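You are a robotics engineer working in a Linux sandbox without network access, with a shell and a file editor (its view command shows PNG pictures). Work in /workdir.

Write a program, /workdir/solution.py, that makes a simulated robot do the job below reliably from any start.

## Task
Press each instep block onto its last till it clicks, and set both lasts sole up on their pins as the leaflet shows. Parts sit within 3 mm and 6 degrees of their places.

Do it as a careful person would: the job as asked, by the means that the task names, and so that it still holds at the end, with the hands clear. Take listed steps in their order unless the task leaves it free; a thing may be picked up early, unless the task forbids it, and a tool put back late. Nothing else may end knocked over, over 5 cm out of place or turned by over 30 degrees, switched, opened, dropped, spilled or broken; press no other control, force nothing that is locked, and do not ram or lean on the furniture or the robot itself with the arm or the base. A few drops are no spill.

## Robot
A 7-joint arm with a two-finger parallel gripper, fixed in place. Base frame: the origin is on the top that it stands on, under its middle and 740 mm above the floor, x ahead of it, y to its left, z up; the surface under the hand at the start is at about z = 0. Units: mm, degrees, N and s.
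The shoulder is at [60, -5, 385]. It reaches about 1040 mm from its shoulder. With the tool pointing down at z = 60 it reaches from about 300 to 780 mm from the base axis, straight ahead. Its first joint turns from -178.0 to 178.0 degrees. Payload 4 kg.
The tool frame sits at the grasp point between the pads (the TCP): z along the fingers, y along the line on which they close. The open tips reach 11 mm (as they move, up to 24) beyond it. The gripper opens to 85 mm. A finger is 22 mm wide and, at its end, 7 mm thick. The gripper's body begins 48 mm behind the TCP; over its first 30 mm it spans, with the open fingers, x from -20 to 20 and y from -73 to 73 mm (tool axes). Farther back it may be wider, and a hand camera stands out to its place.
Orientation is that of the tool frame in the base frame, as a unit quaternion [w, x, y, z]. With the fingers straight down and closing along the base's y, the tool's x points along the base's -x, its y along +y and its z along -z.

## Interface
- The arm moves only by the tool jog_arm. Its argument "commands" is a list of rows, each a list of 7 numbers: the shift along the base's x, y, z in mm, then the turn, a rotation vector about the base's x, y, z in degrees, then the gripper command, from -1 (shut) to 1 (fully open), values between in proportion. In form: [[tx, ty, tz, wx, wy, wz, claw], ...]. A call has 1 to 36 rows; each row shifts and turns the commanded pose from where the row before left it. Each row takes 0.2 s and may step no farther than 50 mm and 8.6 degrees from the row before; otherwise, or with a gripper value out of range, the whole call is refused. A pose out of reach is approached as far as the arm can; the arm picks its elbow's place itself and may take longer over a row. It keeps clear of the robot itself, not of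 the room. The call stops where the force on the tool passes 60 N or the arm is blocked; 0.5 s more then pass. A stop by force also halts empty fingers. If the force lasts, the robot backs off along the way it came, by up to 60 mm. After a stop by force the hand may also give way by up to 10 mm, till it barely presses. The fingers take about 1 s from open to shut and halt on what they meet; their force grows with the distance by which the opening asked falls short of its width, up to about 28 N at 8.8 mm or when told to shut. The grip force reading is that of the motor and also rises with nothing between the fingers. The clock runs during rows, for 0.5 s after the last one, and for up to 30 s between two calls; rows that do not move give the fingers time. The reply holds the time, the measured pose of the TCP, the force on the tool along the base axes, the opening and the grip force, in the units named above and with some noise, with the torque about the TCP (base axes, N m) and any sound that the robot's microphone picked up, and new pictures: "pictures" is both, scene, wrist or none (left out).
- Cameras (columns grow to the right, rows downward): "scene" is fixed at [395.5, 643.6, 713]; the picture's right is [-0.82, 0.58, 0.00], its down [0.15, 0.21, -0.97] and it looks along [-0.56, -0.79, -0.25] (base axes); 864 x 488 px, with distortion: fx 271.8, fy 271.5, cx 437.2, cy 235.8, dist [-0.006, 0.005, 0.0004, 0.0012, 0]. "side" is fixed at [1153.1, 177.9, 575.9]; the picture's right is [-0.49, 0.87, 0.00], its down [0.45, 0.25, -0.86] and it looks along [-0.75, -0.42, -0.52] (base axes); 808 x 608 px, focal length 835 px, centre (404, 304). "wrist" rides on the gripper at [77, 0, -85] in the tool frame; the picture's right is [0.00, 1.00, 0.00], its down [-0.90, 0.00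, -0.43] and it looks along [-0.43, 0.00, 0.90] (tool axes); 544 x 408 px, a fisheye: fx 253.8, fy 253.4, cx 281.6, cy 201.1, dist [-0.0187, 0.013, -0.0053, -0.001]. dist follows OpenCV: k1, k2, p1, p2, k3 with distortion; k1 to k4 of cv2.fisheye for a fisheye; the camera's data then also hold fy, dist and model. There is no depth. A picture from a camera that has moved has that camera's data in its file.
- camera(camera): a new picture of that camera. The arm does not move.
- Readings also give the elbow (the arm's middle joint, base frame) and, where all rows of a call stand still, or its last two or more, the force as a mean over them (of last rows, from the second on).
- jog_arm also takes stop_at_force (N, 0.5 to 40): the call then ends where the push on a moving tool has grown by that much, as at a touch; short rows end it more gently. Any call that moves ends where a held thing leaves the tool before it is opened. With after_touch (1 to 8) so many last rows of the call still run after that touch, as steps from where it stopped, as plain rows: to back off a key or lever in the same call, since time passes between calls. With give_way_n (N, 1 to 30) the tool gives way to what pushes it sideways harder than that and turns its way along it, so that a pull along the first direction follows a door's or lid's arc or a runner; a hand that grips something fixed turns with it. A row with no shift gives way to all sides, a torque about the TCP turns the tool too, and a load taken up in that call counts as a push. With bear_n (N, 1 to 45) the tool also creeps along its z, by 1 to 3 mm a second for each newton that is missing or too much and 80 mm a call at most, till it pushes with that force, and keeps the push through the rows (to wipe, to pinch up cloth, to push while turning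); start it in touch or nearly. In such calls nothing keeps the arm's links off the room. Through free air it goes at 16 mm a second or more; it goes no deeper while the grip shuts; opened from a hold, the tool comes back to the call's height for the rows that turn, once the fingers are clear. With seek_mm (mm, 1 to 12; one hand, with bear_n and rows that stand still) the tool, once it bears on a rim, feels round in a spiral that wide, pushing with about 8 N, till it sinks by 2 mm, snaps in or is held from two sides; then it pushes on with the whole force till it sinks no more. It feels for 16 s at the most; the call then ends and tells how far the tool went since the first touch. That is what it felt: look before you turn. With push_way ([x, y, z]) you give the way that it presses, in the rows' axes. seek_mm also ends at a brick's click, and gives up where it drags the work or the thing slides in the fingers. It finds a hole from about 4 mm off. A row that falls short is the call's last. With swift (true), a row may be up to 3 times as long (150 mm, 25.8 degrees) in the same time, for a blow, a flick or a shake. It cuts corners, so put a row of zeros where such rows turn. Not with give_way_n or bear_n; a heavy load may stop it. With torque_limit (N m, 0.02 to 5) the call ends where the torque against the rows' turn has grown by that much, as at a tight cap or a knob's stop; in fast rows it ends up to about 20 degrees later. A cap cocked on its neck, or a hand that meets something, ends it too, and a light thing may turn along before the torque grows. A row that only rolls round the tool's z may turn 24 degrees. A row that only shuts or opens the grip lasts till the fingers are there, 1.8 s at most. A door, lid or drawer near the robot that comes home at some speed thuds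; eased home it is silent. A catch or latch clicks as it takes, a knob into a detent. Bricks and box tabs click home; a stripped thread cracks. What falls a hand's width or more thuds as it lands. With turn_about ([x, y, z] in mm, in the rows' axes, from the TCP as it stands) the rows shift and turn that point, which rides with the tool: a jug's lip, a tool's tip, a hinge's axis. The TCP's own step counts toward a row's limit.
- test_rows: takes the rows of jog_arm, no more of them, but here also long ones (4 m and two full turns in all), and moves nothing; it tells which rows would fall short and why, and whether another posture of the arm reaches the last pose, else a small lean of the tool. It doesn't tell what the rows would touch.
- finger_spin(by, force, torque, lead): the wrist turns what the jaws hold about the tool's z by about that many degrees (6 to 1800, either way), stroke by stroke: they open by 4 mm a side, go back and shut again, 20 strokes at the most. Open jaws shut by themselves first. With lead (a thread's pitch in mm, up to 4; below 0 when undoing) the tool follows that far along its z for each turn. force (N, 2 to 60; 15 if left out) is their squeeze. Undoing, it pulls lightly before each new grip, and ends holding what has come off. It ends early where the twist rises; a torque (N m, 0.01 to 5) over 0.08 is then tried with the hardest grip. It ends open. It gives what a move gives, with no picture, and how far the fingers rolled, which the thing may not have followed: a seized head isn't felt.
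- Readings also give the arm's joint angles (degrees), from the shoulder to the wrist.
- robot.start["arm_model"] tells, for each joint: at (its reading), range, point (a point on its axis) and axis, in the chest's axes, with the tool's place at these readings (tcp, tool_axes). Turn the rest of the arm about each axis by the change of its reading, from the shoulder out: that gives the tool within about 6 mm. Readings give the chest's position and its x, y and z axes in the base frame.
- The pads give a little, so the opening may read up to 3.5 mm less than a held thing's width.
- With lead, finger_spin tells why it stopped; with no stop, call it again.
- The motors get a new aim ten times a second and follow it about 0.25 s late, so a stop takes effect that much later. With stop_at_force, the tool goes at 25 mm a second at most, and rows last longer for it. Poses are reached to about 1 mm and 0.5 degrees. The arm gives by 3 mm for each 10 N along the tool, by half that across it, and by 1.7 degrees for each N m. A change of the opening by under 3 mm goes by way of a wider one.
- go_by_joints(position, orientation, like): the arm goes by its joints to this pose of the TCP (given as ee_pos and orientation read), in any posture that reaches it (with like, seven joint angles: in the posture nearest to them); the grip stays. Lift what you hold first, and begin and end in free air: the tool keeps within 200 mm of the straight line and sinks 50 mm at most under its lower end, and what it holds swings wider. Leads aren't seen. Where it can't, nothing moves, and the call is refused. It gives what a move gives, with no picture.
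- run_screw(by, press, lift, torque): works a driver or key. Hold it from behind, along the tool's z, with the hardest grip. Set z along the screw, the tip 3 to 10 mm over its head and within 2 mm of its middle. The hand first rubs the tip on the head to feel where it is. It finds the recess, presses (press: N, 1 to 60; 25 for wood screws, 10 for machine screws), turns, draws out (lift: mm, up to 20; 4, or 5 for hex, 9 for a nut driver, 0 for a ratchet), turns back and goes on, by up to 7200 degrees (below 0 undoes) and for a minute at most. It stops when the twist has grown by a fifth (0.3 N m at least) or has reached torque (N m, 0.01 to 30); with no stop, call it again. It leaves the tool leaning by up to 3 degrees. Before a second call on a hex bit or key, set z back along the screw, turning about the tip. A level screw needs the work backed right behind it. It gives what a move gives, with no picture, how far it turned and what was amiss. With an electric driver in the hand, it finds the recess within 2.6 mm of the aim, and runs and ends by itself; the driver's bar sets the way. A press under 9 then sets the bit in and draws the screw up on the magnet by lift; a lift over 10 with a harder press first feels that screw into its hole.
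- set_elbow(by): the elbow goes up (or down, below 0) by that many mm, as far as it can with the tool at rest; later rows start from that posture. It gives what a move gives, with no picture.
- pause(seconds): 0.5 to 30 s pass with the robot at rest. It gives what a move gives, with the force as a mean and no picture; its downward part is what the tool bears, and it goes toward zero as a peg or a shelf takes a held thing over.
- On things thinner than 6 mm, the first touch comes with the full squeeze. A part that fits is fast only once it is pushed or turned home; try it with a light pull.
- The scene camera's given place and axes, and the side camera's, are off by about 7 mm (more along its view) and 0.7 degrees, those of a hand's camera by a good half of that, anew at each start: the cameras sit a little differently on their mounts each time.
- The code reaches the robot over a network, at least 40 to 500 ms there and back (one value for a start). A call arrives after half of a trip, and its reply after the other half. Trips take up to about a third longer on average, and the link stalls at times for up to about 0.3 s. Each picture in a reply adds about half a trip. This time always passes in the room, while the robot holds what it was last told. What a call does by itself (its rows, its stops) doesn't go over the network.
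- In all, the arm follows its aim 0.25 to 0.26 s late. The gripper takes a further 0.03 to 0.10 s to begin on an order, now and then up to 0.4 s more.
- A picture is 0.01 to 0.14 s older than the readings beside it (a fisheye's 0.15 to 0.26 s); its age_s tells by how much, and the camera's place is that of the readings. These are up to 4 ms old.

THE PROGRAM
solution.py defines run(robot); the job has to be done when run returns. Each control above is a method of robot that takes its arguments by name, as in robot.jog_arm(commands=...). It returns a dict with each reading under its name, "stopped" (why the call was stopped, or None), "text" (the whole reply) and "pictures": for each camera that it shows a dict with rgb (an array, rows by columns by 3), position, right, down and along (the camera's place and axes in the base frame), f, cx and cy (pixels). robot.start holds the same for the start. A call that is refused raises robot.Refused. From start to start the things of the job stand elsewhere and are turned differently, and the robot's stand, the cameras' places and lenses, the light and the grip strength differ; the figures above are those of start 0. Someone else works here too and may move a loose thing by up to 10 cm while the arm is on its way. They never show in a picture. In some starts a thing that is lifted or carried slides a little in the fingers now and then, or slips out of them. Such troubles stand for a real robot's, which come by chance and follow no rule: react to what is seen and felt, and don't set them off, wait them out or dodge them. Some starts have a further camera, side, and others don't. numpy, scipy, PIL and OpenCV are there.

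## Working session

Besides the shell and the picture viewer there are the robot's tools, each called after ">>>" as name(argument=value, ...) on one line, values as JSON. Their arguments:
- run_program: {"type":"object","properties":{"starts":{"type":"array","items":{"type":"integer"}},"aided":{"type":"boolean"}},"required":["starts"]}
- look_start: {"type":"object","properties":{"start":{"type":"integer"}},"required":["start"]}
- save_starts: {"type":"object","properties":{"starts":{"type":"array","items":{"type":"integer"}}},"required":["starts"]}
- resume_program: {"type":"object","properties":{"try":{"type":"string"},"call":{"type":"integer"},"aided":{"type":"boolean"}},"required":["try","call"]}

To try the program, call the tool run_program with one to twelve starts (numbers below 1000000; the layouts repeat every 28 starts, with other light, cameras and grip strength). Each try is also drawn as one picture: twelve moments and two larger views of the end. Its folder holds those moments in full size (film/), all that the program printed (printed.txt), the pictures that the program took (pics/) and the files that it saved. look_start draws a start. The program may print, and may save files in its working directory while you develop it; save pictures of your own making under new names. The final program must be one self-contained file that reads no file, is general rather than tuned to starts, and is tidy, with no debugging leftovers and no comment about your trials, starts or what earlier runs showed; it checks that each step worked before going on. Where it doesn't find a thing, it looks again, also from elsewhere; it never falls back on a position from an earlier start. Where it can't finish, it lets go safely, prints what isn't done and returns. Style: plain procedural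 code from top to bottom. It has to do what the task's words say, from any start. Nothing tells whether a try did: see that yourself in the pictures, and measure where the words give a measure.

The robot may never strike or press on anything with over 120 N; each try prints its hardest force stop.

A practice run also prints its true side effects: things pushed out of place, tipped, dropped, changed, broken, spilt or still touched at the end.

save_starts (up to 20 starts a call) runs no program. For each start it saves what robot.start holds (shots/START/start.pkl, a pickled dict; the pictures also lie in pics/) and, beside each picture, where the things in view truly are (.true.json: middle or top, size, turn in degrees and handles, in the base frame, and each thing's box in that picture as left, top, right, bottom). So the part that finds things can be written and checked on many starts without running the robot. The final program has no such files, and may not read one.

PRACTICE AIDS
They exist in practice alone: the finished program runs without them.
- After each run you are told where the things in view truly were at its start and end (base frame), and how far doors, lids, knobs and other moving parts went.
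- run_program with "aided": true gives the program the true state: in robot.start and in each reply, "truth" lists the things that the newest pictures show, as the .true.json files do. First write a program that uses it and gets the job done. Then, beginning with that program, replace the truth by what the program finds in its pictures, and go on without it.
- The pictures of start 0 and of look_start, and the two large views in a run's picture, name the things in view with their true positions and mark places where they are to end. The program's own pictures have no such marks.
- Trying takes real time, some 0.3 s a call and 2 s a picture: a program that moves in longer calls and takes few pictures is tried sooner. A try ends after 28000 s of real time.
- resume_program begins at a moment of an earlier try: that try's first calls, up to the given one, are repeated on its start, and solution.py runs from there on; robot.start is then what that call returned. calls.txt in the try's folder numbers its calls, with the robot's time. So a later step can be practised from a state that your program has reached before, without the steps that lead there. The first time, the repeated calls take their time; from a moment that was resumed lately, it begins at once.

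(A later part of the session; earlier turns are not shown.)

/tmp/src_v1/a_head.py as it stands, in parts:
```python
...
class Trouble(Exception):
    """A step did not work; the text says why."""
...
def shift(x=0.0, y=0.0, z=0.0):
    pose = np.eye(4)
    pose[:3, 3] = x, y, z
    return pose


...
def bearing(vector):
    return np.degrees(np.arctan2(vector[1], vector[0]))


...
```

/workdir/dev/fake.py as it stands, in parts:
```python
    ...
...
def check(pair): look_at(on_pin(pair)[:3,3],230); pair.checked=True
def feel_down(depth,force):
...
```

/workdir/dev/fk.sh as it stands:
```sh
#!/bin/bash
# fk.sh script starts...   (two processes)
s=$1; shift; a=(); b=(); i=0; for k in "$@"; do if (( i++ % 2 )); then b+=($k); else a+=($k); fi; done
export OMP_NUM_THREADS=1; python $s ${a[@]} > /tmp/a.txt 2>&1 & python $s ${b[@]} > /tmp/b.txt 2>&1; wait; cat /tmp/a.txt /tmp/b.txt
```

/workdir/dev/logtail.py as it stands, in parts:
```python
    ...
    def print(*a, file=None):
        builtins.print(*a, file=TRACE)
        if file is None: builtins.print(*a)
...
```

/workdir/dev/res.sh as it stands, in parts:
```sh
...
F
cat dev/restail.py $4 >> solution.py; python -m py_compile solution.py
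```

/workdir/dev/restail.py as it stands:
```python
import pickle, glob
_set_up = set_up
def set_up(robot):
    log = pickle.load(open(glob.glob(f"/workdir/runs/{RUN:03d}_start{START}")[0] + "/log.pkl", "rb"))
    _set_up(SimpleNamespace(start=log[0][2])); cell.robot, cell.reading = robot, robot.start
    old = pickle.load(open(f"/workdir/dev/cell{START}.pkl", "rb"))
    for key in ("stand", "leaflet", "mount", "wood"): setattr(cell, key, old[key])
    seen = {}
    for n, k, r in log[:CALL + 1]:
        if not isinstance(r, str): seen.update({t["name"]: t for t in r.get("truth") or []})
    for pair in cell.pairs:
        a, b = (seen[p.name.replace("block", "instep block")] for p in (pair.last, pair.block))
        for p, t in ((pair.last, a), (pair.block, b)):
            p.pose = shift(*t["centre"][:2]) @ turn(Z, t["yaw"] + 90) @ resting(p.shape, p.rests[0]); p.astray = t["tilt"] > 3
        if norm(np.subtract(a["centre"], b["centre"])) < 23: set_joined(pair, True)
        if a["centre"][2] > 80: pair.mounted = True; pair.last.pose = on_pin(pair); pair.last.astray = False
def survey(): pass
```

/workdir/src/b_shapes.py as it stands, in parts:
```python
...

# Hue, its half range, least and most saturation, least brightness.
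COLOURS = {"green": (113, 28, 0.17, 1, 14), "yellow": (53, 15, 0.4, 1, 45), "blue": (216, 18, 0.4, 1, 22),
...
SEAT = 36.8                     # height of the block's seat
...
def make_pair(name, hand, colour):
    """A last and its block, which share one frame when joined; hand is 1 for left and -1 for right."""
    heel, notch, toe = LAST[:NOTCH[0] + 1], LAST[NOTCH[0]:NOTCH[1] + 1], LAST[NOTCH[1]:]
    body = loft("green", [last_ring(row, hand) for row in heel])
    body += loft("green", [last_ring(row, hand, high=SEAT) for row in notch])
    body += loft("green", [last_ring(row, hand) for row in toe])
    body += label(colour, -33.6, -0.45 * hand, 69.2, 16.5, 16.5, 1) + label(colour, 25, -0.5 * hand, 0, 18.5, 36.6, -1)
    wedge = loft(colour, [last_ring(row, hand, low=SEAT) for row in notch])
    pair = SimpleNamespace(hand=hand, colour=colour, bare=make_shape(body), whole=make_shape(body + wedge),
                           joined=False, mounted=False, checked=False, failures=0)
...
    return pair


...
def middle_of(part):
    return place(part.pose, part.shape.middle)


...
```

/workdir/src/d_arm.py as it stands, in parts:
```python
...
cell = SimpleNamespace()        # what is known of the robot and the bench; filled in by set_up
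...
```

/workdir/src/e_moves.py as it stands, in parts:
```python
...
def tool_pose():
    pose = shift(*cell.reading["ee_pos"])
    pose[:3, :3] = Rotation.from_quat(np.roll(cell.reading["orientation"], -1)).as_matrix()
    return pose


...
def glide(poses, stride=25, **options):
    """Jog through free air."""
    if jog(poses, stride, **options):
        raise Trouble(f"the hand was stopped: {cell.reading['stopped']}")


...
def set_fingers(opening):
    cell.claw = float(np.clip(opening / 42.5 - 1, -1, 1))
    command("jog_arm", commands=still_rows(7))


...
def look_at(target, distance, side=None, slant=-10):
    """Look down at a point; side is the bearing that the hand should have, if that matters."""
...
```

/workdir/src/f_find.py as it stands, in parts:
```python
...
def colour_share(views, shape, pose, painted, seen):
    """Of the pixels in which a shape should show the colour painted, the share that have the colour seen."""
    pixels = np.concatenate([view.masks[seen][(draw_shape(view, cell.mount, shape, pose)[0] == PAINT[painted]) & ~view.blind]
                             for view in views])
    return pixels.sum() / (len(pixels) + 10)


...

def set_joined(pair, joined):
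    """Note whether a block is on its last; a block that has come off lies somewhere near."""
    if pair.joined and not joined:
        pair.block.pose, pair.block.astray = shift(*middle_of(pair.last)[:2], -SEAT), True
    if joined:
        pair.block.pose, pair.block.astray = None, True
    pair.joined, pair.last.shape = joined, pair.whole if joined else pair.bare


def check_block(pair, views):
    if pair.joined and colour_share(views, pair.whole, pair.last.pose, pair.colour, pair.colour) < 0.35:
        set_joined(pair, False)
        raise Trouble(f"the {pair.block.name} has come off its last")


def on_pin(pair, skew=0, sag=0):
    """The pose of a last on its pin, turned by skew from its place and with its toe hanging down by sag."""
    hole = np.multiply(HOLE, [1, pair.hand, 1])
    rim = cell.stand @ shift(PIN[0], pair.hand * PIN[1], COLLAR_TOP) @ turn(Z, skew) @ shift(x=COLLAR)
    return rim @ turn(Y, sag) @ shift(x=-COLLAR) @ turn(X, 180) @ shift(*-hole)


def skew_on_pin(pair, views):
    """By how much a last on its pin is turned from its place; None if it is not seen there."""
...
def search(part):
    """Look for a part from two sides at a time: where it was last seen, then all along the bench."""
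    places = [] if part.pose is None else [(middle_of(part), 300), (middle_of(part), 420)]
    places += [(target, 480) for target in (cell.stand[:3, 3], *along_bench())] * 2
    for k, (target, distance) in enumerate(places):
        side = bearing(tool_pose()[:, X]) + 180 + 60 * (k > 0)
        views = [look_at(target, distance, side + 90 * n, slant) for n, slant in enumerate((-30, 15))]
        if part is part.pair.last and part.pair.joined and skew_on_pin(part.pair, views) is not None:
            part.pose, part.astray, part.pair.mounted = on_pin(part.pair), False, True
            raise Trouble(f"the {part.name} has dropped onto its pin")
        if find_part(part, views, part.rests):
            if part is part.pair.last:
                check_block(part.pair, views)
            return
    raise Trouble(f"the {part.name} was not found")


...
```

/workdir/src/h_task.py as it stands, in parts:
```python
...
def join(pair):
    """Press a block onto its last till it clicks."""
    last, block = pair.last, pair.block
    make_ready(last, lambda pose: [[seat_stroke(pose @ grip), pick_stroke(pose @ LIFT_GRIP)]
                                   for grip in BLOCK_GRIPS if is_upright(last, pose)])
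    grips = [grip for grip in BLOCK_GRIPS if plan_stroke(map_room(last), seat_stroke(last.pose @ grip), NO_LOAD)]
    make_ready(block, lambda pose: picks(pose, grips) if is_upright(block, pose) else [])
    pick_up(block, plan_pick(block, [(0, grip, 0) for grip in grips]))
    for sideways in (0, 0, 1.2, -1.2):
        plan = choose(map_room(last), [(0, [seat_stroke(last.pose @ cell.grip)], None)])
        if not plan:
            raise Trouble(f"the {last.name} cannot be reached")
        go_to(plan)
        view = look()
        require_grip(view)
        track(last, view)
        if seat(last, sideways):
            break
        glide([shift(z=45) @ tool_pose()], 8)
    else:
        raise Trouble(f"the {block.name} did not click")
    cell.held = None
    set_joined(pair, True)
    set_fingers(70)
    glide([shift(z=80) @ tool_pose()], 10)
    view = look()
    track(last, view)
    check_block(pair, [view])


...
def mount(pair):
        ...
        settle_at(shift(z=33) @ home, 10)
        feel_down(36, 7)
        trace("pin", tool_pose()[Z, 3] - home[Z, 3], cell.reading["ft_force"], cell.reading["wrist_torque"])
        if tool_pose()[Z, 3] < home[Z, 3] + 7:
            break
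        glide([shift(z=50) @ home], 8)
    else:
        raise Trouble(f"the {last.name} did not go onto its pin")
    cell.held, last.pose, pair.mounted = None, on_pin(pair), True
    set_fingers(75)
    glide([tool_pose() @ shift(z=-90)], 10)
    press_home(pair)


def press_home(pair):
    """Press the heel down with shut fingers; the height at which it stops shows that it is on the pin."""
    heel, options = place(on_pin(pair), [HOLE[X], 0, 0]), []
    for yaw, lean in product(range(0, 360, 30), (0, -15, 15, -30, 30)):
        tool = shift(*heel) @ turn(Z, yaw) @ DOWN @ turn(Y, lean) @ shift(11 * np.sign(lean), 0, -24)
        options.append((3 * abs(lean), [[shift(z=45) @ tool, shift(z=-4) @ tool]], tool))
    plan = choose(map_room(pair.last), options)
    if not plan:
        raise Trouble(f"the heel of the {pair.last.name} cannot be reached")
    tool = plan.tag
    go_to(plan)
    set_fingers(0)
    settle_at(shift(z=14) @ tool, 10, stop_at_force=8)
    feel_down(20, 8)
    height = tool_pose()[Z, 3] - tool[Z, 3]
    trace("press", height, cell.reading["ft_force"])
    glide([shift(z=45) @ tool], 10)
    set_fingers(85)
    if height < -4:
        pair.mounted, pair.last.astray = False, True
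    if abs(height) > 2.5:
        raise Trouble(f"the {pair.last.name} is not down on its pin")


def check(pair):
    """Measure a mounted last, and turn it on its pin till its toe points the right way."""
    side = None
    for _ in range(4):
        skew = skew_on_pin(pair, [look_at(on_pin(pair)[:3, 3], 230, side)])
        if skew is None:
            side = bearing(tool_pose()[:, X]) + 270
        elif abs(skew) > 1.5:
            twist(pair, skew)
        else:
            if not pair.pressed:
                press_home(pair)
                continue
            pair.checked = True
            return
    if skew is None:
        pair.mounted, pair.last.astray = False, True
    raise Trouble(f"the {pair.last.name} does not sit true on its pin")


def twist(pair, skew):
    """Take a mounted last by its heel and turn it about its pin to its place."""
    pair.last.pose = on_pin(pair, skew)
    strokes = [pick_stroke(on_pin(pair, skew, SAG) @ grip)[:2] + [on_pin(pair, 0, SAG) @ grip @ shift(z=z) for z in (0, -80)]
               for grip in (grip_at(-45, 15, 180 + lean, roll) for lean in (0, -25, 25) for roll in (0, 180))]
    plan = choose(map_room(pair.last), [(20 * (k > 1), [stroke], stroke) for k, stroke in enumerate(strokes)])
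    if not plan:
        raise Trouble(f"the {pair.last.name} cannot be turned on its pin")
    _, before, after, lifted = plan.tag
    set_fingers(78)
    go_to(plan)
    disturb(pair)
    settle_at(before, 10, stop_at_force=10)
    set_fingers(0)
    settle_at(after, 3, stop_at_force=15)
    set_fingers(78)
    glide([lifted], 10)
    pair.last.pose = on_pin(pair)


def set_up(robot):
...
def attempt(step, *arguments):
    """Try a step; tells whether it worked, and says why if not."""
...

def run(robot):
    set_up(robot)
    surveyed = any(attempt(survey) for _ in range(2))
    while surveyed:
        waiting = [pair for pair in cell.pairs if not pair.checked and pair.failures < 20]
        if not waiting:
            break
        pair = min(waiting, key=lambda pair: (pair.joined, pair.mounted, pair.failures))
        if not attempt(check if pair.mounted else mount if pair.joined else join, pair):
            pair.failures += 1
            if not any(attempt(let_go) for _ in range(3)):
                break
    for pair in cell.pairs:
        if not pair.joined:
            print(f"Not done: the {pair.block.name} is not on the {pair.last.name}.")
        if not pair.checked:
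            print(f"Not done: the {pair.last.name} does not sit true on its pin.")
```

```bash
cd /workdir && python - <<'E'
def sub(path,old,new):
    s=open(path).read(); assert s.count(old)==1,(path,old,s.count(old)); open(path,'w').write(s.replace(old,new))
def cut(path,a,b,new):
    s=open(path).read(); i=s.index(a); j=s.index(b,i) if b else len(s); open(path,'w').write(s[:i]+new+s[j:])
sub('src/b_shapes.py','joined=False, mounted=False, checked=False, failures=0','stage=APART, failures=0')
sub('src/b_shapes.py','# Hue, its half','APART, JOINED, MOUNTED, PRESSED, DONE = range(5)    # how far a last and its block have come\n\n# Hue, its half')
p='src/f_find.py'
cut(p,'def set_joined','def on_pin','''def check_block(pair, views):
    """A block that is not seen on its last has come off, and lies somewhere near."""
    if pair.stage >= JOINED and colour_share(views, pair.whole, pair.last.pose, pair.colour, pair.colour) < 0.35:
        pair.stage, pair.last.shape = APART, pair.bare
        pair.block.pose = shift(*middle_of(pair.last)[:2], -SEAT)
        raise Trouble(f"the {pair.block.name} has come off its last")


''')
sub(p,"part.pair.joined and skew_on_pin","part.pair.stage >= JOINED and skew_on_pin")
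sub(p,"part.pose, part.astray, part.pair.mounted = on_pin(part.pair), False, True","part.pose, part.astray, part.pair.stage = on_pin(part.pair), False, MOUNTED")
p='src/h_task.py'
sub(p,'''    cell.held = None
    set_joined(pair, True)
''','''    cell.held, block.pose, block.astray = None, None, True
    pair.stage, last.shape = JOINED, pair.whole
''')
sub(p,'''    cell.held, last.pose, pair.mounted = None, on_pin(pair), True
    set_fingers(75)
    glide([tool_pose() @ shift(z=-90)], 10)
    press_home(pair)
''','''    cell.held, last.pose, pair.stage = None, on_pin(pair), MOUNTED
    set_fingers(75)
    glide([tool_pose() @ shift(z=-90)], 10)
''')
sub(p,'''        pair.mounted, pair.last.astray = False, True
    if abs(height) > 2.5:
        raise Trouble(f"the {pair.last.name} is not down on its pin")
''','''        pair.stage, pair.last.astray = JOINED, True
    if abs(height) > 2.5:
        raise Trouble(f"the {pair.last.name} is not down on its pin")
    pair.stage = PRESSED
''')
cut(p,'def check(pair)','def twist','''def check(pair):
    """Measure a mounted last, and turn it on its pin if its toe does not point the right way."""
    side = None
    for _ in range(3):
        skew = skew_on_pin(pair, [look_at(on_pin(pair)[:3, 3], 230, side)])
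        if skew is not None:
            break
        side = bearing(tool_pose()[:, X]) + 270
    else:
        pair.stage, pair.last.astray = JOINED, True
        raise Trouble(f"the {pair.last.name} is not seen on its pin")
    if abs(skew) > 1.5:
        twist(pair, skew)
        raise Trouble(f"the {pair.last.name} sat {abs(skew):.0f} degrees askew and has been turned")
    pair.stage = DONE


''')
sub(p,"    disturb(pair)\n","    pair.stage = MOUNTED\n")
cut(p,'def run(robot)',None,'''def run(robot):
    set_up(robot)
    surveyed = any(attempt(survey) for _ in range(2))
    while surveyed:
        waiting = [pair for pair in cell.pairs if pair.stage < DONE and pair.failures < 20]
        if not waiting:
            break
        pair = min(waiting, key=lambda pair: (pair.stage, pair.failures))
        if pair.stage < PRESSED:        # work on one pair may disturb the other, which is then checked again
            for other in cell.pairs:
                other.stage = min(other.stage, PRESSED)
        if not attempt([join, mount, press_home, check][pair.stage], pair):
            pair.failures += 1
            if not any(attempt(let_go) for _ in range(3)):
                break
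    for pair in cell.pairs:
        if pair.stage < JOINED:
            print(f"Not done: the {pair.block.name} is not on the {pair.last.name}.")
        if pair.stage < DONE:
            print(f"Not done: the {pair.last.name} does not sit true on its pin.")


''')
sub('dev/restail.py',"set_joined(pair, True)","pair.stage, pair.last.shape, pair.block.pose, pair.block.astray = JOINED, pair.whole, None, True")
sub('dev/restail.py',"pair.mounted = True","pair.stage = MOUNTED")
sub('dev/fake.py',"pair.checked=True","pair.stage=DONE")
E
dev/fk.sh dev/fake.py 8 14 15 16 17 18 19 20 21 22 23 24 25 26 27 | cut -c1-250; sh dev/mk.sh
```

```text
8 L19/129 move right r269 L14/62 move blue br804 L14/59 L40/129 L39/109 -153 L43/168 L21/109 -153 L34/168 calls 122 gj 25 top 0 carry 3409 off 0 margin 8  30s
Traceback (most recent call last):
  File "/workdir/dev/fake.py", line 50, in <module>
    F=setup(k); t=time.time(); run(F)
                               ~~~^^^
  File "/workdir/src/h_task.py", line 229, in run
    if not attempt([join, mount, press_home, check][pair.stage], pair):
           ~~~~~~~^^^^^^^^^^^^^^^^^^^^^^^^^^^^^^^^^^^^^^^^^^^^^^^^^^^^
  File "/workdir/src/h_task.py", line 211, in attempt
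    step(*arguments)
    ~~~~^^^^^^^^^^^^
  File "/workdir/src/h_task.py", line 38, in join
    make_ready(block, lambda pose: picks(pose, grips) if is_upright(block, pose) else [])
    ~~~~~~~~~~^^^^^^^^^^^^^^^^^^^^^^^^^^^^^^^^^^^^^^^^^^^^^^^^^^^^^^^^^^^^^^^^^^^^^^^^^^^
  File "/workdir/src/g_handle.py", line 151, in make_ready
    rearrange(part, ways_for)
    ~~~~~~~~~^^^^^^^^^^^^^^^^
  File "/workdir/dev/fake.py", line 36, in rearrange
    def rearrange(part,n): LOG.append('move '+part.name[:-4]+'r%d'%norm(middle_of(part)[:2]-[60,0])); _re(part,n)
                                                                                                      ~~~^^^^^^^^
  File "/workdir/src/g_handle.py", line 136, in rearrange
    if not move_part(part, carrying_grips(part, lying), lying, lambda pose: ways_for(pose) or picks(pose, turning_grips)):
           ~~~~~~~~~^^^^^^^^^^^^^^^^^^^^^^^^^^^^^^^^^^^^^^^^^^^^^^^^^^^^^^^^^^^^^^^^^^^^^^^^^^^^^^^^^^^^^^^^^^^^^^^^^^^^^
  File "/workdir/src/g_handle.py", line 120, in move_part
    pick_up(part, pick)
    ~~~~~~~^^^^^^^^^^^^
  File "/workdir/src/g_handle.py", line 55, in pick_up
    measure_grip(look(), inverse(part.pose) @ tool)
    ~~~~~~~~~~~~^^^^^^^^^^^^^^^^^^^^^^^^^^^^^^^^^^^
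TypeError: measure_grip() takes 1 positional argument but 2 were given
join: the left last cannot be moved to a better place
14 move left r697 move blue br780 L8/58 L17/129 search move left r697 L27/109 L37/129 JOINTS -153 L37/168 JOINTS -153 L51/209 calls 127 gj 32 top 180 carry 3454 off 0 margin 11  67s
16 move yellow br259 L36/58 L36/153 move blue br832 L17/69 L23/134 L32/109 -153 L45/168 move right r431 L21/178 L20/109 -153 L34/168 calls 128 gj 22 top 0 carry 3940 off 0 margin 9  21s
18 move left r575 L14/86 move yellow br259 L8/58 L50/148 L32/129 L26/109 -153 L42/168 L41/180 -153 L34/176 calls 122 gj 26 top 0 carry 4193 off 0 margin 6  24s
20 move left r332 L20/61 move yellow br730 L6/58 L40/129 move right r689 L16/63 move blue br274 L19/146 L29/129 L26/109 -153 L27/168 L38/109 -153 JOINTS calls 144 gj 30 top 168 carry 3778 off 0 margin 9  29s
22 L38/129 L36/129 L25/109 -153 L32/168 L43/179 -153 L36/210 calls 97 gj 21 top 0 carry 3833 off 0 margin 9  14s
24 move yellow br275 L15/58 L38/148 L32/134 L24/109 -153 L30/168 L31/109 -153 L34/168 calls 100 gj 15 top 0 carry 3513 off 0 margin 10  14s
Traceback (most recent call last):
  File "/workdir/dev/fake.py", line 50, in <module>
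    F=setup(k); t=time.time(); run(F)
                               ~~~^^^
  File "/workdir/src/h_task.py", line 229, in run
    if not attempt([join, mount, press_home, check][pair.stage], pair):
           ~~~~~~~^^^^^^^^^^^^^^^^^^^^^^^^^^^^^^^^^^^^^^^^^^^^^^^^^^^^
  File "/workdir/src/h_task.py", line 211, in attempt
    step(*arguments)
    ~~~~^^^^^^^^^^^^
  File "/workdir/src/h_task.py", line 38, in join
    make_ready(block, lambda pose: picks(pose, grips) if is_upright(block, pose) else [])
    ~~~~~~~~~~^^^^^^^^^^^^^^^^^^^^^^^^^^^^^^^^^^^^^^^^^^^^^^^^^^^^^^^^^^^^^^^^^^^^^^^^^^^
  File "/workdir/src/g_handle.py", line 151, in make_ready
    rearrange(part, ways_for)
    ~~~~~~~~~^^^^^^^^^^^^^^^^
  File "/workdir/dev/fake.py", line 36, in rearrange
    def rearrange(part,n): LOG.append('move '+part.name[:-4]+'r%d'%norm(middle_of(part)[:2]-[60,0])); _re(part,n)
                                                                                                      ~~~^^^^^^^^
  File "/workdir/src/g_handle.py", line 136, in rearrange
    if not move_part(part, carrying_grips(part, lying), lying, lambda pose: ways_for(pose) or picks(pose, turning_grips)):
           ~~~~~~~~~^^^^^^^^^^^^^^^^^^^^^^^^^^^^^^^^^^^^^^^^^^^^^^^^^^^^^^^^^^^^^^^^^^^^^^^^^^^^^^^^^^^^^^^^^^^^^^^^^^^^^
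  File "/workdir/src/g_handle.py", line 120, in move_part
    pick_up(part, pick)
    ~~~~~~~^^^^^^^^^^^^
  File "/workdir/src/g_handle.py", line 55, in pick_up
    measure_grip(look(), inverse(part.pose) @ tool)
    ~~~~~~~~~~~~^^^^^^^^^^^^^^^^^^^^^^^^^^^^^^^^^^^
TypeError: measure_grip() takes 1 positional argument but 2 were given
1551 solution.py
```

```bash
cd /workdir; ls; wc -l src/*.py; cat dev/mk.sh; cat dev/fake.py; cat dev/fk.sh
```

```text
__pycache__
dev
pics
runs
shots
solution.py
src
start0
v
   74 src/a_head.py
  135 src/b_shapes.py
  264 src/c_vision.py
  295 src/d_arm.py
  135 src/e_moves.py
  200 src/f_find.py
  167 src/g_handle.py
  239 src/h_task.py
 1509 total
#!/bin/sh
# sh dev/mk.sh [final]
cd /workdir; cat src/[a-z]_*.py > solution.py; [ "$1" = final ] || cat dev/logtail.py >> solution.py; python -m py_compile solution.py && wc -l solution.py
exec(open('/workdir/dev/env.py').read())
class Fake:
    class Refused(Exception): pass
    def __init__(s,r): s.q=np.array(r['joint angles'],float); s.n=0; s.gj=0; s.top=0; s.off=0; s.carry=0; s.minm=99; s.r=s.reply()
    def reply(s,claw=1):
        T=joint_frames(s.q)[7]; s.minm=min(s.minm,(cell.swing-abs(s.q-cell.middle)).min())
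        return {'ee_pos':T[:3,3],'orientation':np.roll(Rotation.from_matrix(T[:3,:3]).as_quat(),1),'joint angles':s.q,'finger_gap':55,'stopped':None,'text':'heard: snap','ft_force':0,'wrist_torque':0}
    def jog_arm(s,commands,**k):
        T=joint_frames(s.q)[7]; P=[]; s.n+=1
        for row in commands:
            assert norm(row[:3])<=50 and norm(row[3:6])<=8.6
            T=shift(*T[:3,3])@nudge(row[:6])@shift(*-T[:3,3])@T; P.append(T)
        if cell.held: p=np.array(P)[:,:3,3]; s.carry+=norm(np.diff(p,axis=0)).sum(); s.off+=(norm(np.diff(p,axis=0))*~read_map(bench_map()[0],p[1:])).sum()
        s.q=follow(s.q[None],P)[-1,0]; return s.reply()
    def go_by_joints(s,position,orientation,like):
        if cell.held:
            p=joint_frames(joint_line([s.q,np.array(like)],3))[:,7,:3,3]; s.top=max(s.top,p[:,2].max()); s.carry+=norm(np.diff(p,axis=0)).sum()
            s.off+=(norm(np.diff(p,axis=0))*~read_map(bench_map()[0],p[1:])).sum()
        s.q=np.array(like); s.n+=1; s.gj+=1; return s.reply()
LOG=[]
def trace(tag,*a):
    if tag=='level': LOG.append('L%d/%d'%a)
    if tag=='BY JOINTS': LOG.append('JOINTS')
def look(): return None
def track(part,view): pass
def measure_grip(view): return True
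def check_block(p,v): pass
def search(part):
    LOG.append('search'); part.astray=False
    if -0.85<part.pose[Z,Z]<-0.7: part.pose=shift(*middle_of(part)[:2])@turn(Z,bearing(part.pose[:,X]))@resting(part.shape,part.rests[1])
    if 0.5<part.pose[Z,Z]<0.99: part.pose=shift(*middle_of(part)[:2])@turn(Z,bearing(part.pose[:,X]))@resting(part.shape,part.rests[0])
def check(pair): look_at(on_pin(pair)[:3,3],230); pair.stage=DONE
def feel_down(depth,force):
    jog([shift(z=-{(18,4):6,(16,12):12,(36,7):33,(20,8):14}[depth,force])@tool_pose()]); return True
_re=rearrange
def rearrange(part,n): LOG.append('move '+part.name[:-4]+'r%d'%norm(middle_of(part)[:2]-[60,0])); _re(part,n)
_co=close_on
def close_on(part,grip):
    if grip[Z,Z]>0.5: LOG.append('%d'%np.degrees(np.arctan2(grip[X,Z],-grip[Z,Z])))
    _co(part,grip)
def survey(): pass
def setup(k):
    vars(cell).update(pickle.load(open(f'/workdir/dev/cell{k}.pkl','rb'))); cell.robot=F=Fake(cell.reading); cell.reading=F.r; LOG.clear()
    old=cell.parts; cell.pairs=[make_pair("left", 1, "yellow"), make_pair("right", -1, "blue")]; cell.parts=[part for pair in cell.pairs for part in (pair.last, pair.block)]
    for a,b in zip(cell.parts,old): a.pose,a.astray=b.pose,False
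    return F
set_up=lambda r:None
if __name__=='__main__':
  for k in map(int,sys.argv[1:]):
    F=setup(k); t=time.time(); run(F)
    print(k,' '.join(LOG),'calls',F.n,'gj',F.gj,'top %d carry %d off %d margin %d  %.0fs'%(F.top,F.carry,F.off,F.minm,time.time()-t),flush=True)
#!/bin/bash
# fk.sh script starts...   (two processes)
s=$1; shift; a=(); b=(); i=0; for k in "$@"; do if (( i++ % 2 )); then b+=($k); else a+=($k); fi; done
export OMP_NUM_THREADS=1; python $s ${a[@]} > /tmp/a.txt 2>&1 & python $s ${b[@]} > /tmp/b.txt 2>&1; wait; cat /tmp/a.txt /tmp/b.txt
```

```bash
cd /workdir; cat src/a_head.py src/b_shapes.py src/c_vision.py
```

```text
"""Press each instep block onto its last and set both lasts sole up on their pins.

Units are mm, degrees and N. A pose is a 4 x 4 matrix in the base frame.
"""
from itertools import combinations, product, takewhile
from types import SimpleNamespace

import cv2
import numpy as np
from scipy.spatial.transform import Rotation

X, Y, Z = 0, 1, 2


class Trouble(Exception):
    """A step did not work; the text says why."""


class Refusal(Trouble):
    """The robot refused a move, and nothing moved."""


# ---------------------------------------------------------------- poses

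def shift(x=0.0, y=0.0, z=0.0):
    pose = np.eye(4)
    pose[:3, 3] = x, y, z
    return pose


def turn(axis, degrees):
    """Pose turned about one axis, or a stack of them for an array of angles."""
    angle = np.radians(np.asarray(degrees, float))
    pose = np.tile(np.eye(4), angle.shape + (1, 1))
    j, k = (axis + 1) % 3, (axis + 2) % 3
    pose[..., j, j] = pose[..., k, k] = np.cos(angle)
    pose[..., k, j] = np.sin(angle)
    pose[..., j, k] = -np.sin(angle)
    return pose


def nudge(step):
    """Pose from a shift and a rotation vector."""
    pose = shift(*step[:3])
    pose[:3, :3] = cv2.Rodrigues(np.radians(np.asarray(step[3:6], float)))[0]
    return pose


def step_between(a, b):
    """Shift and rotation vector, along the base axes, that lead from pose a to pose b."""
    spin = Rotation.from_matrix(b[:3, :3] @ np.swapaxes(a[..., :3, :3], -1, -2)).as_rotvec(degrees=True)
    return np.concatenate([b[:3, 3] - a[..., :3, 3], spin], axis=-1)


def inverse(pose):
    return np.linalg.inv(pose)


def place(pose, points):
    return np.asarray(points, float) @ pose[:3, :3].T + pose[:3, 3]


def norm(vectors):
    return np.linalg.norm(vectors, axis=-1)


def bearing(vector):
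    return np.degrees(np.arctan2(vector[1], vector[0]))


def wrap(degrees):
    return (degrees + 180) % 360 - 180


# ---------------------------------------------------------------- the things

APART, JOINED, MOUNTED, PRESSED, DONE = range(5)    # how far a last and its block have come

# Hue, its half range, least and most saturation, least brightness.
COLOURS = {"green": (113, 28, 0.17, 1, 14), "yellow": (53, 15, 0.4, 1, 45), "blue": (216, 18, 0.4, 1, 22),
           "slate": (212, 35, 0.08, 0.4, 25), "grey": (0, 181, -1, 0.1, 40), "wood": (24, 12, 0.19, 0.56, 40)}
PAINT = {name: number for number, name in enumerate(["metal", *COLOURS], 1)}
WOOD_TINT = np.array([1.21, 1, 0.84])

# The left last, x to its toe and z up from its sole. Rows: x, bottom, top, middle y, half width, flat top's share.
LAST = np.array([
    [-89.7, 3.2, 62.2, -0.7, 8.9, 0.42], [-86, 1.9, 66.9, -0.6, 16.0, 0.44], [-80, 0.3, 68.7, -0.4, 21.7, 0.47],
    [-70, 0, 68.7, -0.3, 25.6, 0.50], [-56, 0, 68.7, -0.1, 27.4, 0.51], [-38, 0, 68.7, 0.3, 27.8, 0.50],
    [-23, 0, 68.7, 0.9, 28.1, 0.42], [-15, 0, 66.7, 1.3, 28.5, 0.36], [-4, 0, 60.7, 1.5, 29.5, 0.29],
    [9, 0, 54.8, 1.2, 31.6, 0.24], [22, 0.2, 48.4, 0.6, 33.6, 0.22], [34.5, 0.2, 42.1, -0.2, 34.0, 0.21],
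    [49, 0.6, 34.8, -1.0, 32.9, 0.21], [60, 1.7, 31.5, -1.6, 30.3, 0.21], [70, 3.0, 28.1, -2.0, 26.6, 0.21],
    [79, 5.1, 24.5, -2.5, 21.3, 0.22], [87, 7.3, 19.9, -3.2, 12.9, 0.23], [90.2, 8.1, 15.9, -3.5, 5.0, 0.23]])
# Cross-section: share of the height, share of the width there, and what the flat top adds to it.
PROFILE = np.array([[0, 0.07, 0.2, 0.36, 0.53, 0.7, 0.86, 1],
                    [0.92, 1, 1, 0.96, 0.85, 0.66, 0.39, 0],
                    [-0.07, -0.07, 0, 0, 0.11, 0.3, 0.61, 1]])
NOTCH = 6, 11                   # rows of LAST between which the block sits
SEAT = 36.8                     # height of the block's seat
HOLE = -56.1, -0.55, 68.7       # mouth of the left last's hole
# Directions, in a part's own axes, that can point down while it rests; upright comes first.
LAST_RESTS = [(0, 0, -1), (0, 0.97, 0.23), (0, -0.97, 0.23), (0.39, 0, 0.92)]
BLOCK_RESTS = [(0, 0, -1), (-1, 0, 0), (0.14, 0.88, 0.45), (0.14, -0.88, 0.45), (0.44, 0, 0.9)]
# Directions that may point down as a part is let go, so that it settles upright or at least nearer to it.
LAST_RELEASES = [(0, 0.52, -0.85), (0, -0.52, -0.85), (0.33, 0.52, 0.79), (0.33, -0.52, 0.79)]
BLOCK_RELEASES = [(-0.6, 0, -0.8), (0.82, 0, -0.57), (0, 0.7, -0.7), (0, -0.7, -0.7)]
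# Where a part can be held, the better place first; the fingers close along y.
LAST_HOLDS = [shift(-20, 0, 25), shift(-35, 0, 34.5) @ turn(X, 90)]
BLOCK_HOLDS = [shift(-3, 0, SEAT + 7), shift(5.7, 0, SEAT + 5) @ turn(Z, 90)]

# The stand has x the way the toes are to point and y towards its left pin.
PIN = 5.0, 60.0                 # the left pin
COLLAR, COLLAR_TOP, PIN_TOP = 12.0, 55.5, 82.0      # the radius and height of a pin's collar, and its own height
SAG = 4                         # the play of the pin lets the toe of a last hang down


def make_shape(pieces):
    """A shape from convex pieces: (colour, vertices, 0), or for a label 1 or -1 as it faces up or down."""
    points = np.concatenate([vertices for _, vertices, _ in pieces]).astype(float)
    ends = np.cumsum([len(vertices) for _, vertices, _ in pieces])
    return SimpleNamespace(points=points, middle=(points.min(axis=0) + points.max(axis=0)) / 2,
                           pieces=[(colour, np.arange(end - len(vertices), end))
                                   for (colour, vertices, _), end in zip(pieces, ends)],
                           middles=np.array([vertices.mean(axis=0) for _, vertices, _ in pieces]),
                           facing=np.array([facing for _, _, facing in pieces]))


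def loft(colour, rings):
    return [(colour, np.r_[a, b], 0) for a, b in zip(rings, rings[1:])]


def label(colour, x, y, z, length, width, facing):
    corners = [[x + i * length / 2, y + j * width / 2, z] for i in (-1, 1) for j in (-1, 1)]
    return [(colour, np.array(corners), facing)]


def circle(x, y, z, radius):
    return place(shift(x, y, z), turn(Z, np.arange(0, 360, 30))[:, :3, 0] * radius)


def last_ring(row, hand, low=-np.inf, high=np.inf):
    """Cross-section of a last at one row of its table, cut off below low and above high."""
    x, bottom, top, middle, width, flat = row
    z = np.clip(bottom + PROFILE[0] * (top - bottom), low, high)
    half = width * np.interp((z - bottom) / (top - bottom), PROFILE[0], PROFILE[1] + flat * PROFILE[2])
    return np.c_[np.full(2 * len(z), x), hand * np.r_[middle + half, middle - half], np.r_[z, z]]


def make_pair(name, hand, colour):
    """A last and its block, which share one frame when joined; hand is 1 for left and -1 for right."""
    heel, notch, toe = LAST[:NOTCH[0] + 1], LAST[NOTCH[0]:NOTCH[1] + 1], LAST[NOTCH[1]:]
    body = loft("green", [last_ring(row, hand) for row in heel])
    body += loft("green", [last_ring(row, hand, high=SEAT) for row in notch])
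    body += loft("green", [last_ring(row, hand) for row in toe])
    body += label(colour, -33.6, -0.45 * hand, 69.2, 16.5, 16.5, 1) + label(colour, 25, -0.5 * hand, 0, 18.5, 36.6, -1)
    wedge = loft(colour, [last_ring(row, hand, low=SEAT) for row in notch])
    pair = SimpleNamespace(hand=hand, colour=colour, bare=make_shape(body), whole=make_shape(body + wedge),
                           stage=APART, failures=0)
    pair.last = make_part(f"{name} last", pair, "green", pair.bare, LAST_RESTS, LAST_RELEASES, LAST_HOLDS)
    pair.block = make_part(f"{colour} block", pair, colour, make_shape(wedge), BLOCK_RESTS, BLOCK_RELEASES, BLOCK_HOLDS)
    return pair


def make_part(name, pair, colour, shape, rests, releases, holds):
    """A loose part; astray means that its pose is only a hint of where to look for it."""
    return SimpleNamespace(name=name, pair=pair, colour=colour, shape=shape, rests=rests, releases=releases,
                           holds=holds, pose=None, astray=True)


def make_stand():
    pieces = loft("slate", [np.array([[x, y, z] for x in (-44.3, 44.3) for z in (0, 12)])
                            for y in np.linspace(-109.5, 109.5, 10)])
    for colour, y in (("yellow", PIN[1]), ("blue", -PIN[1])):
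        pieces += label(colour, -28, y, 12.2, 24.8, 26.4, 1)
        pieces += loft("metal", [circle(PIN[0], y, z, COLLAR) for z in (20, COLLAR_TOP)])
        pieces += loft("metal", [circle(PIN[0], y, z, 5) for z in (COLLAR_TOP, PIN_TOP)])
    return make_shape(pieces)


def make_leaflet():
    """The leaflet's board, which leans back along x."""
    edges = np.linspace(-212, 212, 5)
    return make_shape([piece for pair in zip(edges, edges[1:]) for piece in loft(
        "grey", [np.array([[-95 + 150 * t, y, 265 * t] for y in pair]) for t in np.linspace(0, 1, 9)])])


def resting(shape, down):
    """Pose of a shape that lies on the bench with the given side down and its middle over the origin."""
    pose = np.eye(4)
    pose[:3, :3] = Rotation.align_vectors([[0, 0, -1]], [down])[0].as_matrix()
    x, y, _ = place(pose, shape.middle)
    return shift(-x, -y, -place(pose, shape.points)[:, Z].min()) @ pose


def nearest_rest(part, pose):
    return max(part.rests, key=lambda down: -pose[Z, :3] @ down)


def is_upright(part, pose):
    """Whether a part in that pose stands flat on the bench."""
    return pose[Z, Z] > 0.9995 and abs(place(pose, part.shape.points)[:, Z].min()) < 1


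def middle_of(part):
    return place(part.pose, part.shape.middle)


STAND, LEAFLET = make_stand(), make_leaflet()


# ---------------------------------------------------------------- pictures

# Leeway of a fit: shifts along and turns about x, y and z.
LYING_FLAT = np.array([30, 30, 0.05, 0.02, 0.02, 30])
LYING_ANYHOW = np.array([30, 30, 3, 12, 12, 30])
IN_HAND = np.array([6, 1, 6, 2, 8, 3])
ON_PIN = np.array([3, 3, 0.3, 0.5, 2, 20])


def colour_masks(rgb):
    hue, saturation, value = cv2.split(cv2.cvtColor(cv2.GaussianBlur(rgb, (0, 0), 0.7), cv2.COLOR_RGB2HSV))
    masks = {name: (abs(wrap(hue - mid)) < width) & (saturation > low) & (saturation <= high) & (value > dark)
             for name, (mid, width, low, high, dark) in COLOURS.items()}
    masks["slate"] |= masks["grey"]
    return value, masks


def white_balance(picture):
    """Channel gains that give the wooden bench its usual tint."""
    rgb = np.asarray(picture["rgb"], np.float32)
    gains = np.ones(3, np.float32)
    for _ in range(3):
        wood = rgb[colour_masks(rgb * gains)[1]["wood"]] + 1
        if len(wood) > 3000:
            gains = np.float32(WOOD_TINT / np.median(wood / wood[:, 1:2], axis=0))
    return gains


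def make_view(picture, position, gains):
    """A hand-camera picture with its pose, a mask and a contrast map for each colour, and where fingers blind it."""
    u, _, vt = np.linalg.svd(np.array([picture["right"], picture["down"], picture["along"]], float).T)
    pose = shift(*position)
    pose[:3, :3] = u @ vt
    rgb = np.asarray(picture["rgb"], np.float32) * gains
    r, g, b = cv2.split(rgb)
    maps = {"green": np.minimum(g - r, g - b), "yellow": np.minimum(r, g) - b, "blue": b - r, "slate": b - r}
    value, masks = colour_masks(rgb)
    dark = (value < 0.35 * np.percentile(value, 70)) & ~masks["green"] & ~masks["blue"]
    blind = cv2.dilate(cv2.morphologyEx(np.uint8(dark), cv2.MORPH_OPEN, np.ones((13, 13))), np.ones((9, 9))) > 0
    return SimpleNamespace(rgb=rgb, pose=pose, maps=maps, masks=masks, value=value, blind=blind,
                           focal=np.array([picture["f"], picture["fy"]]),
                           centre=np.array([picture["cx"], picture["cy"]]), dist=picture["dist"])


def lens_gain(view, angle):
    return 1 + angle ** 2 * np.polyval(view.dist[::-1], angle ** 2)


def project(view, mount, points):
    """Pixels of base-frame points; mount is the camera's offset from its nominal place."""
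    camera = view.pose @ mount
    local = (points - camera[:3, 3]) @ camera[:3, :3]
    radius = np.hypot(local[..., 0], local[..., 1]) + 1e-9
    angle = np.minimum(np.arctan2(radius, local[..., 2]), 1.6)
    return view.centre + view.focal * local[..., :2] * (angle * lens_gain(view, angle) / radius)[..., None]


def at_height(view, mount, pixels, height):
    """Where the rays through pixels meet a level plane; rays that miss it end far away."""
    flat = (np.asarray(pixels, float) - view.centre) / view.focal
    angle = radius = norm(flat)[..., None] + 1e-9
    for _ in range(5):
        angle = radius / lens_gain(view, angle)
    camera = view.pose @ mount
    rays = np.concatenate([flat / radius * np.sin(angle), np.cos(angle)], axis=-1) @ camera[:3, :3].T
    return camera[:3, 3] + rays * (height - camera[Z, 3]) / np.minimum(rays[..., Z:], -0.01)


def sample(image, pixels):
    pixels = pixels.astype(np.float32)
    return cv2.remap(np.asarray(image, np.float32), pixels[..., 0], pixels[..., 1], cv2.INTER_LINEAR)


def draw_shape(view, mount, shape, pose):
    """Paint a shape's convex pieces from far to near, each with its colour's number, and list their hulls."""
    pixels = project(view, mount, place(pose, shape.points))
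    sight = place(inverse(pose), (view.pose @ mount)[:3, 3]) - shape.middles
    distance = norm(sight)
    is_label = shape.facing != 0
    canvas, hulls = np.zeros(view.value.shape, np.uint8), {}
    for k in np.argsort(1e4 * is_label - distance):
        if is_label[k] and sight[k, Z] * shape.facing[k] < 0.2 * distance[k]:
            continue
        colour, index = shape.pieces[k]
        hull = index[cv2.convexHull(pixels[index].astype(np.float32), returnPoints=False)[:, 0]]
        cv2.fillConvexPoly(canvas, np.round(pixels[hull] * 16).astype(np.int32), PAINT[colour], shift=4)
        hulls.setdefault(colour, []).append(hull)
    return canvas, hulls, pixels


def outline(view, mount, shape, pose):
    """For each colour, points of the shape on that colour's visible outline, their pixels and their normals."""
    canvas, hulls, pixels = draw_shape(view, mount, shape, pose)
    for colour in sorted(hulls.keys() & view.maps.keys()):
        first = np.concatenate(hulls[colour])
        second = np.concatenate([np.roll(hull, -1) for hull in hulls[colour]])
        side = pixels[second] - pixels[first]
        count = np.clip(np.round(norm(side) / 4), 1, 30).astype(int) * (norm(side) > 0.7)
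        if not count.any():
            continue
        edge = np.repeat(np.arange(len(first)), count)
        share = np.concatenate([(np.arange(n) + 0.5) / n for n in count if n])[:, None]
        points = shape.points[first[edge]] * (1 - share) + shape.points[second[edge]] * share
        at = project(view, mount, place(pose, points))
        normal = side[edge][:, ::-1] * [1, -1] / norm(side[edge])[:, None]
        inside, outside = sample(canvas == PAINT[colour], np.array([at - 2 * normal, at + 1.6 * normal]))
        keep = (inside > 0.5) & (outside < 0.3) & (at > 4).all(axis=1) & (at < np.flip(canvas.shape) - 5).all(axis=1)
        keep &= sample(view.blind, at[None])[0] < 0.5
        if keep.any():
            yield colour, points[keep], at[keep], normal[keep]


def find_edges(view, colour, at, normal, reach):
    """Offset along each normal to the nearest place where the colour ends, and whether there is one."""
    steps = np.arange(-reach - 3, reach + 3.1, 0.5)
    line = at[:, None] + normal[:, None] * steps[:, None]
    level, inside, bright = (sample(image, line) for image in (view.maps[colour], view.masks[colour], view.value))
    drop = (level[:, 4:-8] + level[:, 5:-7] - level[:, 7:-5] - level[:, 8:-4]) / 2
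    ends = (inside[:, :-12] + inside[:, 2:-10] > 0.9) & (inside[:, 12:] < 0.5) & (drop > 4)
    ends &= bright[:, 12:] > np.maximum(0.3 * bright[:, :-12], 25)     # not a finger or a printed letter
    ends[:, 1:-1] &= (drop[:, 1:-1] >= drop[:, :-2]) & (drop[:, 1:-1] > drop[:, 2:])
    ends[:, [0, -1]] = False
    merit = np.where(ends, drop / (1 + 3 * (steps[6:-6] / reach) ** 2), 0)
    best = np.clip(merit.argmax(axis=1), 1, merit.shape[1] - 2)
    rows = np.arange(len(at))
    before, peak, after = (drop[rows, best + k] for k in (-1, 0, 1))
    return steps[6:-6][best] + 0.25 * (after - before) / np.maximum(2 * peak - before - after, 1e-3), ends[rows, best]


def solve(errors, step, leeway, scale):
    """One round of robust least squares from step; leeway says how far from zero each unknown may be."""
    base = errors(step)
    slopes = np.array([(errors(step + 0.01 * unit) - base) / 0.01 for unit in np.eye(len(step))])
    change = np.zeros(len(step))
    for spread in scale * np.array([6, 3, 2, 1, 1, 1]):
        weighted = slopes / (1 + ((base + change @ slopes) / spread) ** 2)
        change = -np.linalg.solve(weighted @ slopes.T + np.diag(leeway ** -2.0), weighted @ base + step / leeway ** 2)
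    return step + change


def fit(views, mount, shape, pose, leeway, reaches=(9, 5, 3, 2), axes=np.eye(4)):
    """Move a shape till its outline lies on the pictures' edges; gives the pose and the share that does."""
    pivot = axes.copy()
    pivot[:3, 3] = place(pose, shape.middle)
    local = inverse(pivot) @ pose

    def errors(step):
        moved = pivot @ nudge(step) @ local
        return np.concatenate([((project(view, mount, place(moved, points)) - edge) * normal).sum(axis=1)
                               for view, points, edge, normal in matches])

    step = np.zeros(6)
    for reach in reaches:
        matches, total = [], 0
        for view in views:
            for colour, points, at, normal in outline(view, mount, shape, pivot @ nudge(step) @ local):
                offset, found = find_edges(view, colour, at, normal, reach)
                matches.append((view, points[found], (at + normal * offset[:, None])[found], normal[found]))
                total += len(at)
        if sum(len(match[1]) for match in matches) < 10:
            return pose, 0.0
        step = solve(errors, step, leeway, reach / 5)
    return pivot @ nudge(step) @ local, (abs(errors(step)) < 0.9).sum() / total


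def centroid(mask):
    moments = cv2.moments(mask, binaryImage=True)
    return np.array([moments["m10"], moments["m01"]]) / max(moments["m00"], 1), moments["m00"]


def detect(views, mount, shape, rests, mask):
    """For each blob in a mask of the first view, the (pose, support) of the shape that suits all views best."""
    mask = cv2.morphologyEx(np.uint8(mask & ~views[0].blind), cv2.MORPH_OPEN, np.ones((3, 3)))
    count, blobs = cv2.connectedComponents(cv2.morphologyEx(mask, cv2.MORPH_CLOSE, np.ones((5, 5))))
    for number in range(1, count):
        blob = np.uint8(blobs == number)
        centre, area = centroid(blob)
        if area < 90 or norm(at_height(views[0], mount, centre, 20) - views[0].pose[:3, 3]) > 800:
            continue
        guesses = [guess for down in rests for guess in guess_poses(views[0], mount, shape, down, blob)]
        fits = [fit(views[:1], mount, shape, pose, LYING_ANYHOW) for overlap, pose in guesses if overlap > 0.5]
        fits = [fit(views, mount, shape, pose, LYING_ANYHOW) for pose, support in fits if support > 0.5]
        if fits:
            pose, support = max(fits, key=lambda item: item[1])
            flat = shift(*place(pose, shape.middle)[:2]) @ turn(Z, bearing(pose[:, X])) @ resting(shape, (0, 0, -1))
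            upright = fit(views, mount, shape, flat, LYING_FLAT) if pose[Z, Z] > 0.98 else (None, 0)
            yield upright if upright[1] > max(support - 0.1, 0.5) else (pose, support)


def guess_poses(view, mount, shape, down, blob):
    """Centre the shape on a blob at every turn; gives (overlap, pose) for the turns that beat their neighbours."""
    centre, area = centroid(blob)
    rest = resting(shape, down)
    height = place(rest, shape.points.mean(axis=0))[Z] * 0.8
    spot = at_height(view, mount, centre, height)
    guesses = []
    for yaw in range(0, 360, 15):
        pose = shift(*spot[:2]) @ turn(Z, yaw) @ rest
        canvas = draw_shape(view, mount, shape, pose)[0]
        drawn, size = centroid(canvas)
        if not 0.3 < area / max(size, 1) < 2.5:
            return []
        moved = cv2.warpAffine(canvas, np.c_[np.eye(2), centre - drawn], blob.shape[::-1], flags=cv2.INTER_NEAREST)
        common = np.count_nonzero(moved * blob)
        guesses.append((common / (area + size - common), shift(*(spot - at_height(view, mount, drawn, height))) @ pose))
    return [guess for k, guess in enumerate(guesses) if guess[0] >= max(guesses[k - 1][0], guesses[k - 23][0])]


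def wood_grain(view, mount, points):
    """The bench's grain at a grid of points, and where a patch of it can be used."""
    pixels = project(view, mount, points)
    shade = sample(np.log(view.rgb.sum(axis=2) + 10), pixels)
    usable = sample(cv2.blur(view.masks["wood"].astype(np.float32), (5, 5)), pixels) > 0.7
    usable &= norm(points - view.pose[:3, 3]) < 1.9 * view.pose[Z, 3]
    return (cv2.GaussianBlur(shade, (0, 0), 1) - cv2.GaussianBlur(shade, (0, 0), 5),
            cv2.erode(usable.astype(np.uint8), np.ones((41, 41)), borderValue=0))


def match_patch(first, second, row, column, reach, half=14):
    """How far a patch of one grain picture lies off in another, and how sharply each way; or None."""
    wide = half + reach
    if min(row, column) < wide or max(row, column) + wide >= len(first):
        return None
    scores = cv2.matchTemplate(second[row - wide:row + wide + 1, column - wide:column + wide + 1],
                               first[row - half:row + half + 1, column - half:column + half + 1], cv2.TM_CCOEFF_NORMED)
    _, best, _, (u, v) = cv2.minMaxLoc(scores)
    if best < 0.6 or min(u, v) == 0 or max(u, v) == 2 * reach:
        return None
    near = scores[v - 1:v + 2, u - 1:u + 2]
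    twist = (near[0, 2] + near[2, 0] - near[0, 0] - near[2, 2]) / 4
    curve = np.array([[2 * best - near[1, 0] - near[1, 2], twist], [twist, 2 * best - near[0, 1] - near[2, 1]]])
    if np.linalg.eigvalsh(curve)[0] < 0.003:
        return None
    fraction = np.linalg.solve(curve, [near[1, 2] - near[1, 0], near[2, 1] - near[0, 1]]) / 2
    return np.array([u, v]) - reach + fraction, np.linalg.cholesky(10 * curve)


def calibrate(views, centre):
    """The camera's offset from its nominal place at which the wood's grain coincides in all views."""
    span = np.arange(-220.0, 220)
    points = np.dstack([*np.meshgrid(span + centre[X], span + centre[Y]), np.zeros((len(span), len(span)))])

    def errors(step):
        return np.concatenate([np.einsum("ni,nij->nj", (at_height(a, nudge(step), here, 0)
                                                        - at_height(b, nudge(step), there, 0))[:, :2], sharp).ravel()
                               for a, b, here, there, sharp in matches])

    step = np.zeros(6)
    for reach in (18, 5, 3):
        mount, matches = nudge(step), []
        grains = [(view, *wood_grain(view, mount, points)) for view in views]
        for (a, first, usable_a), (b, second, usable_b) in combinations(grains, 2):
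            patches = [(points[row, column], match_patch(first, second, row, column, reach))
                       for row, column in 20 * np.argwhere((usable_a & usable_b)[::20, ::20])]
            patches = [(point, point + [*match[0], 0], match[1]) for point, match in patches if match]
            if patches:
                here, there, sharp = map(np.array, zip(*patches))
                matches.append((a, b, project(a, mount, here), project(b, mount, there), sharp))
        if sum(len(match[2]) for match in matches) < 60:
            return None
        step = solve(errors, step, np.array([10, 10, 10, 1, 1, 1.0]), 0.3)
    return nudge(step)
```

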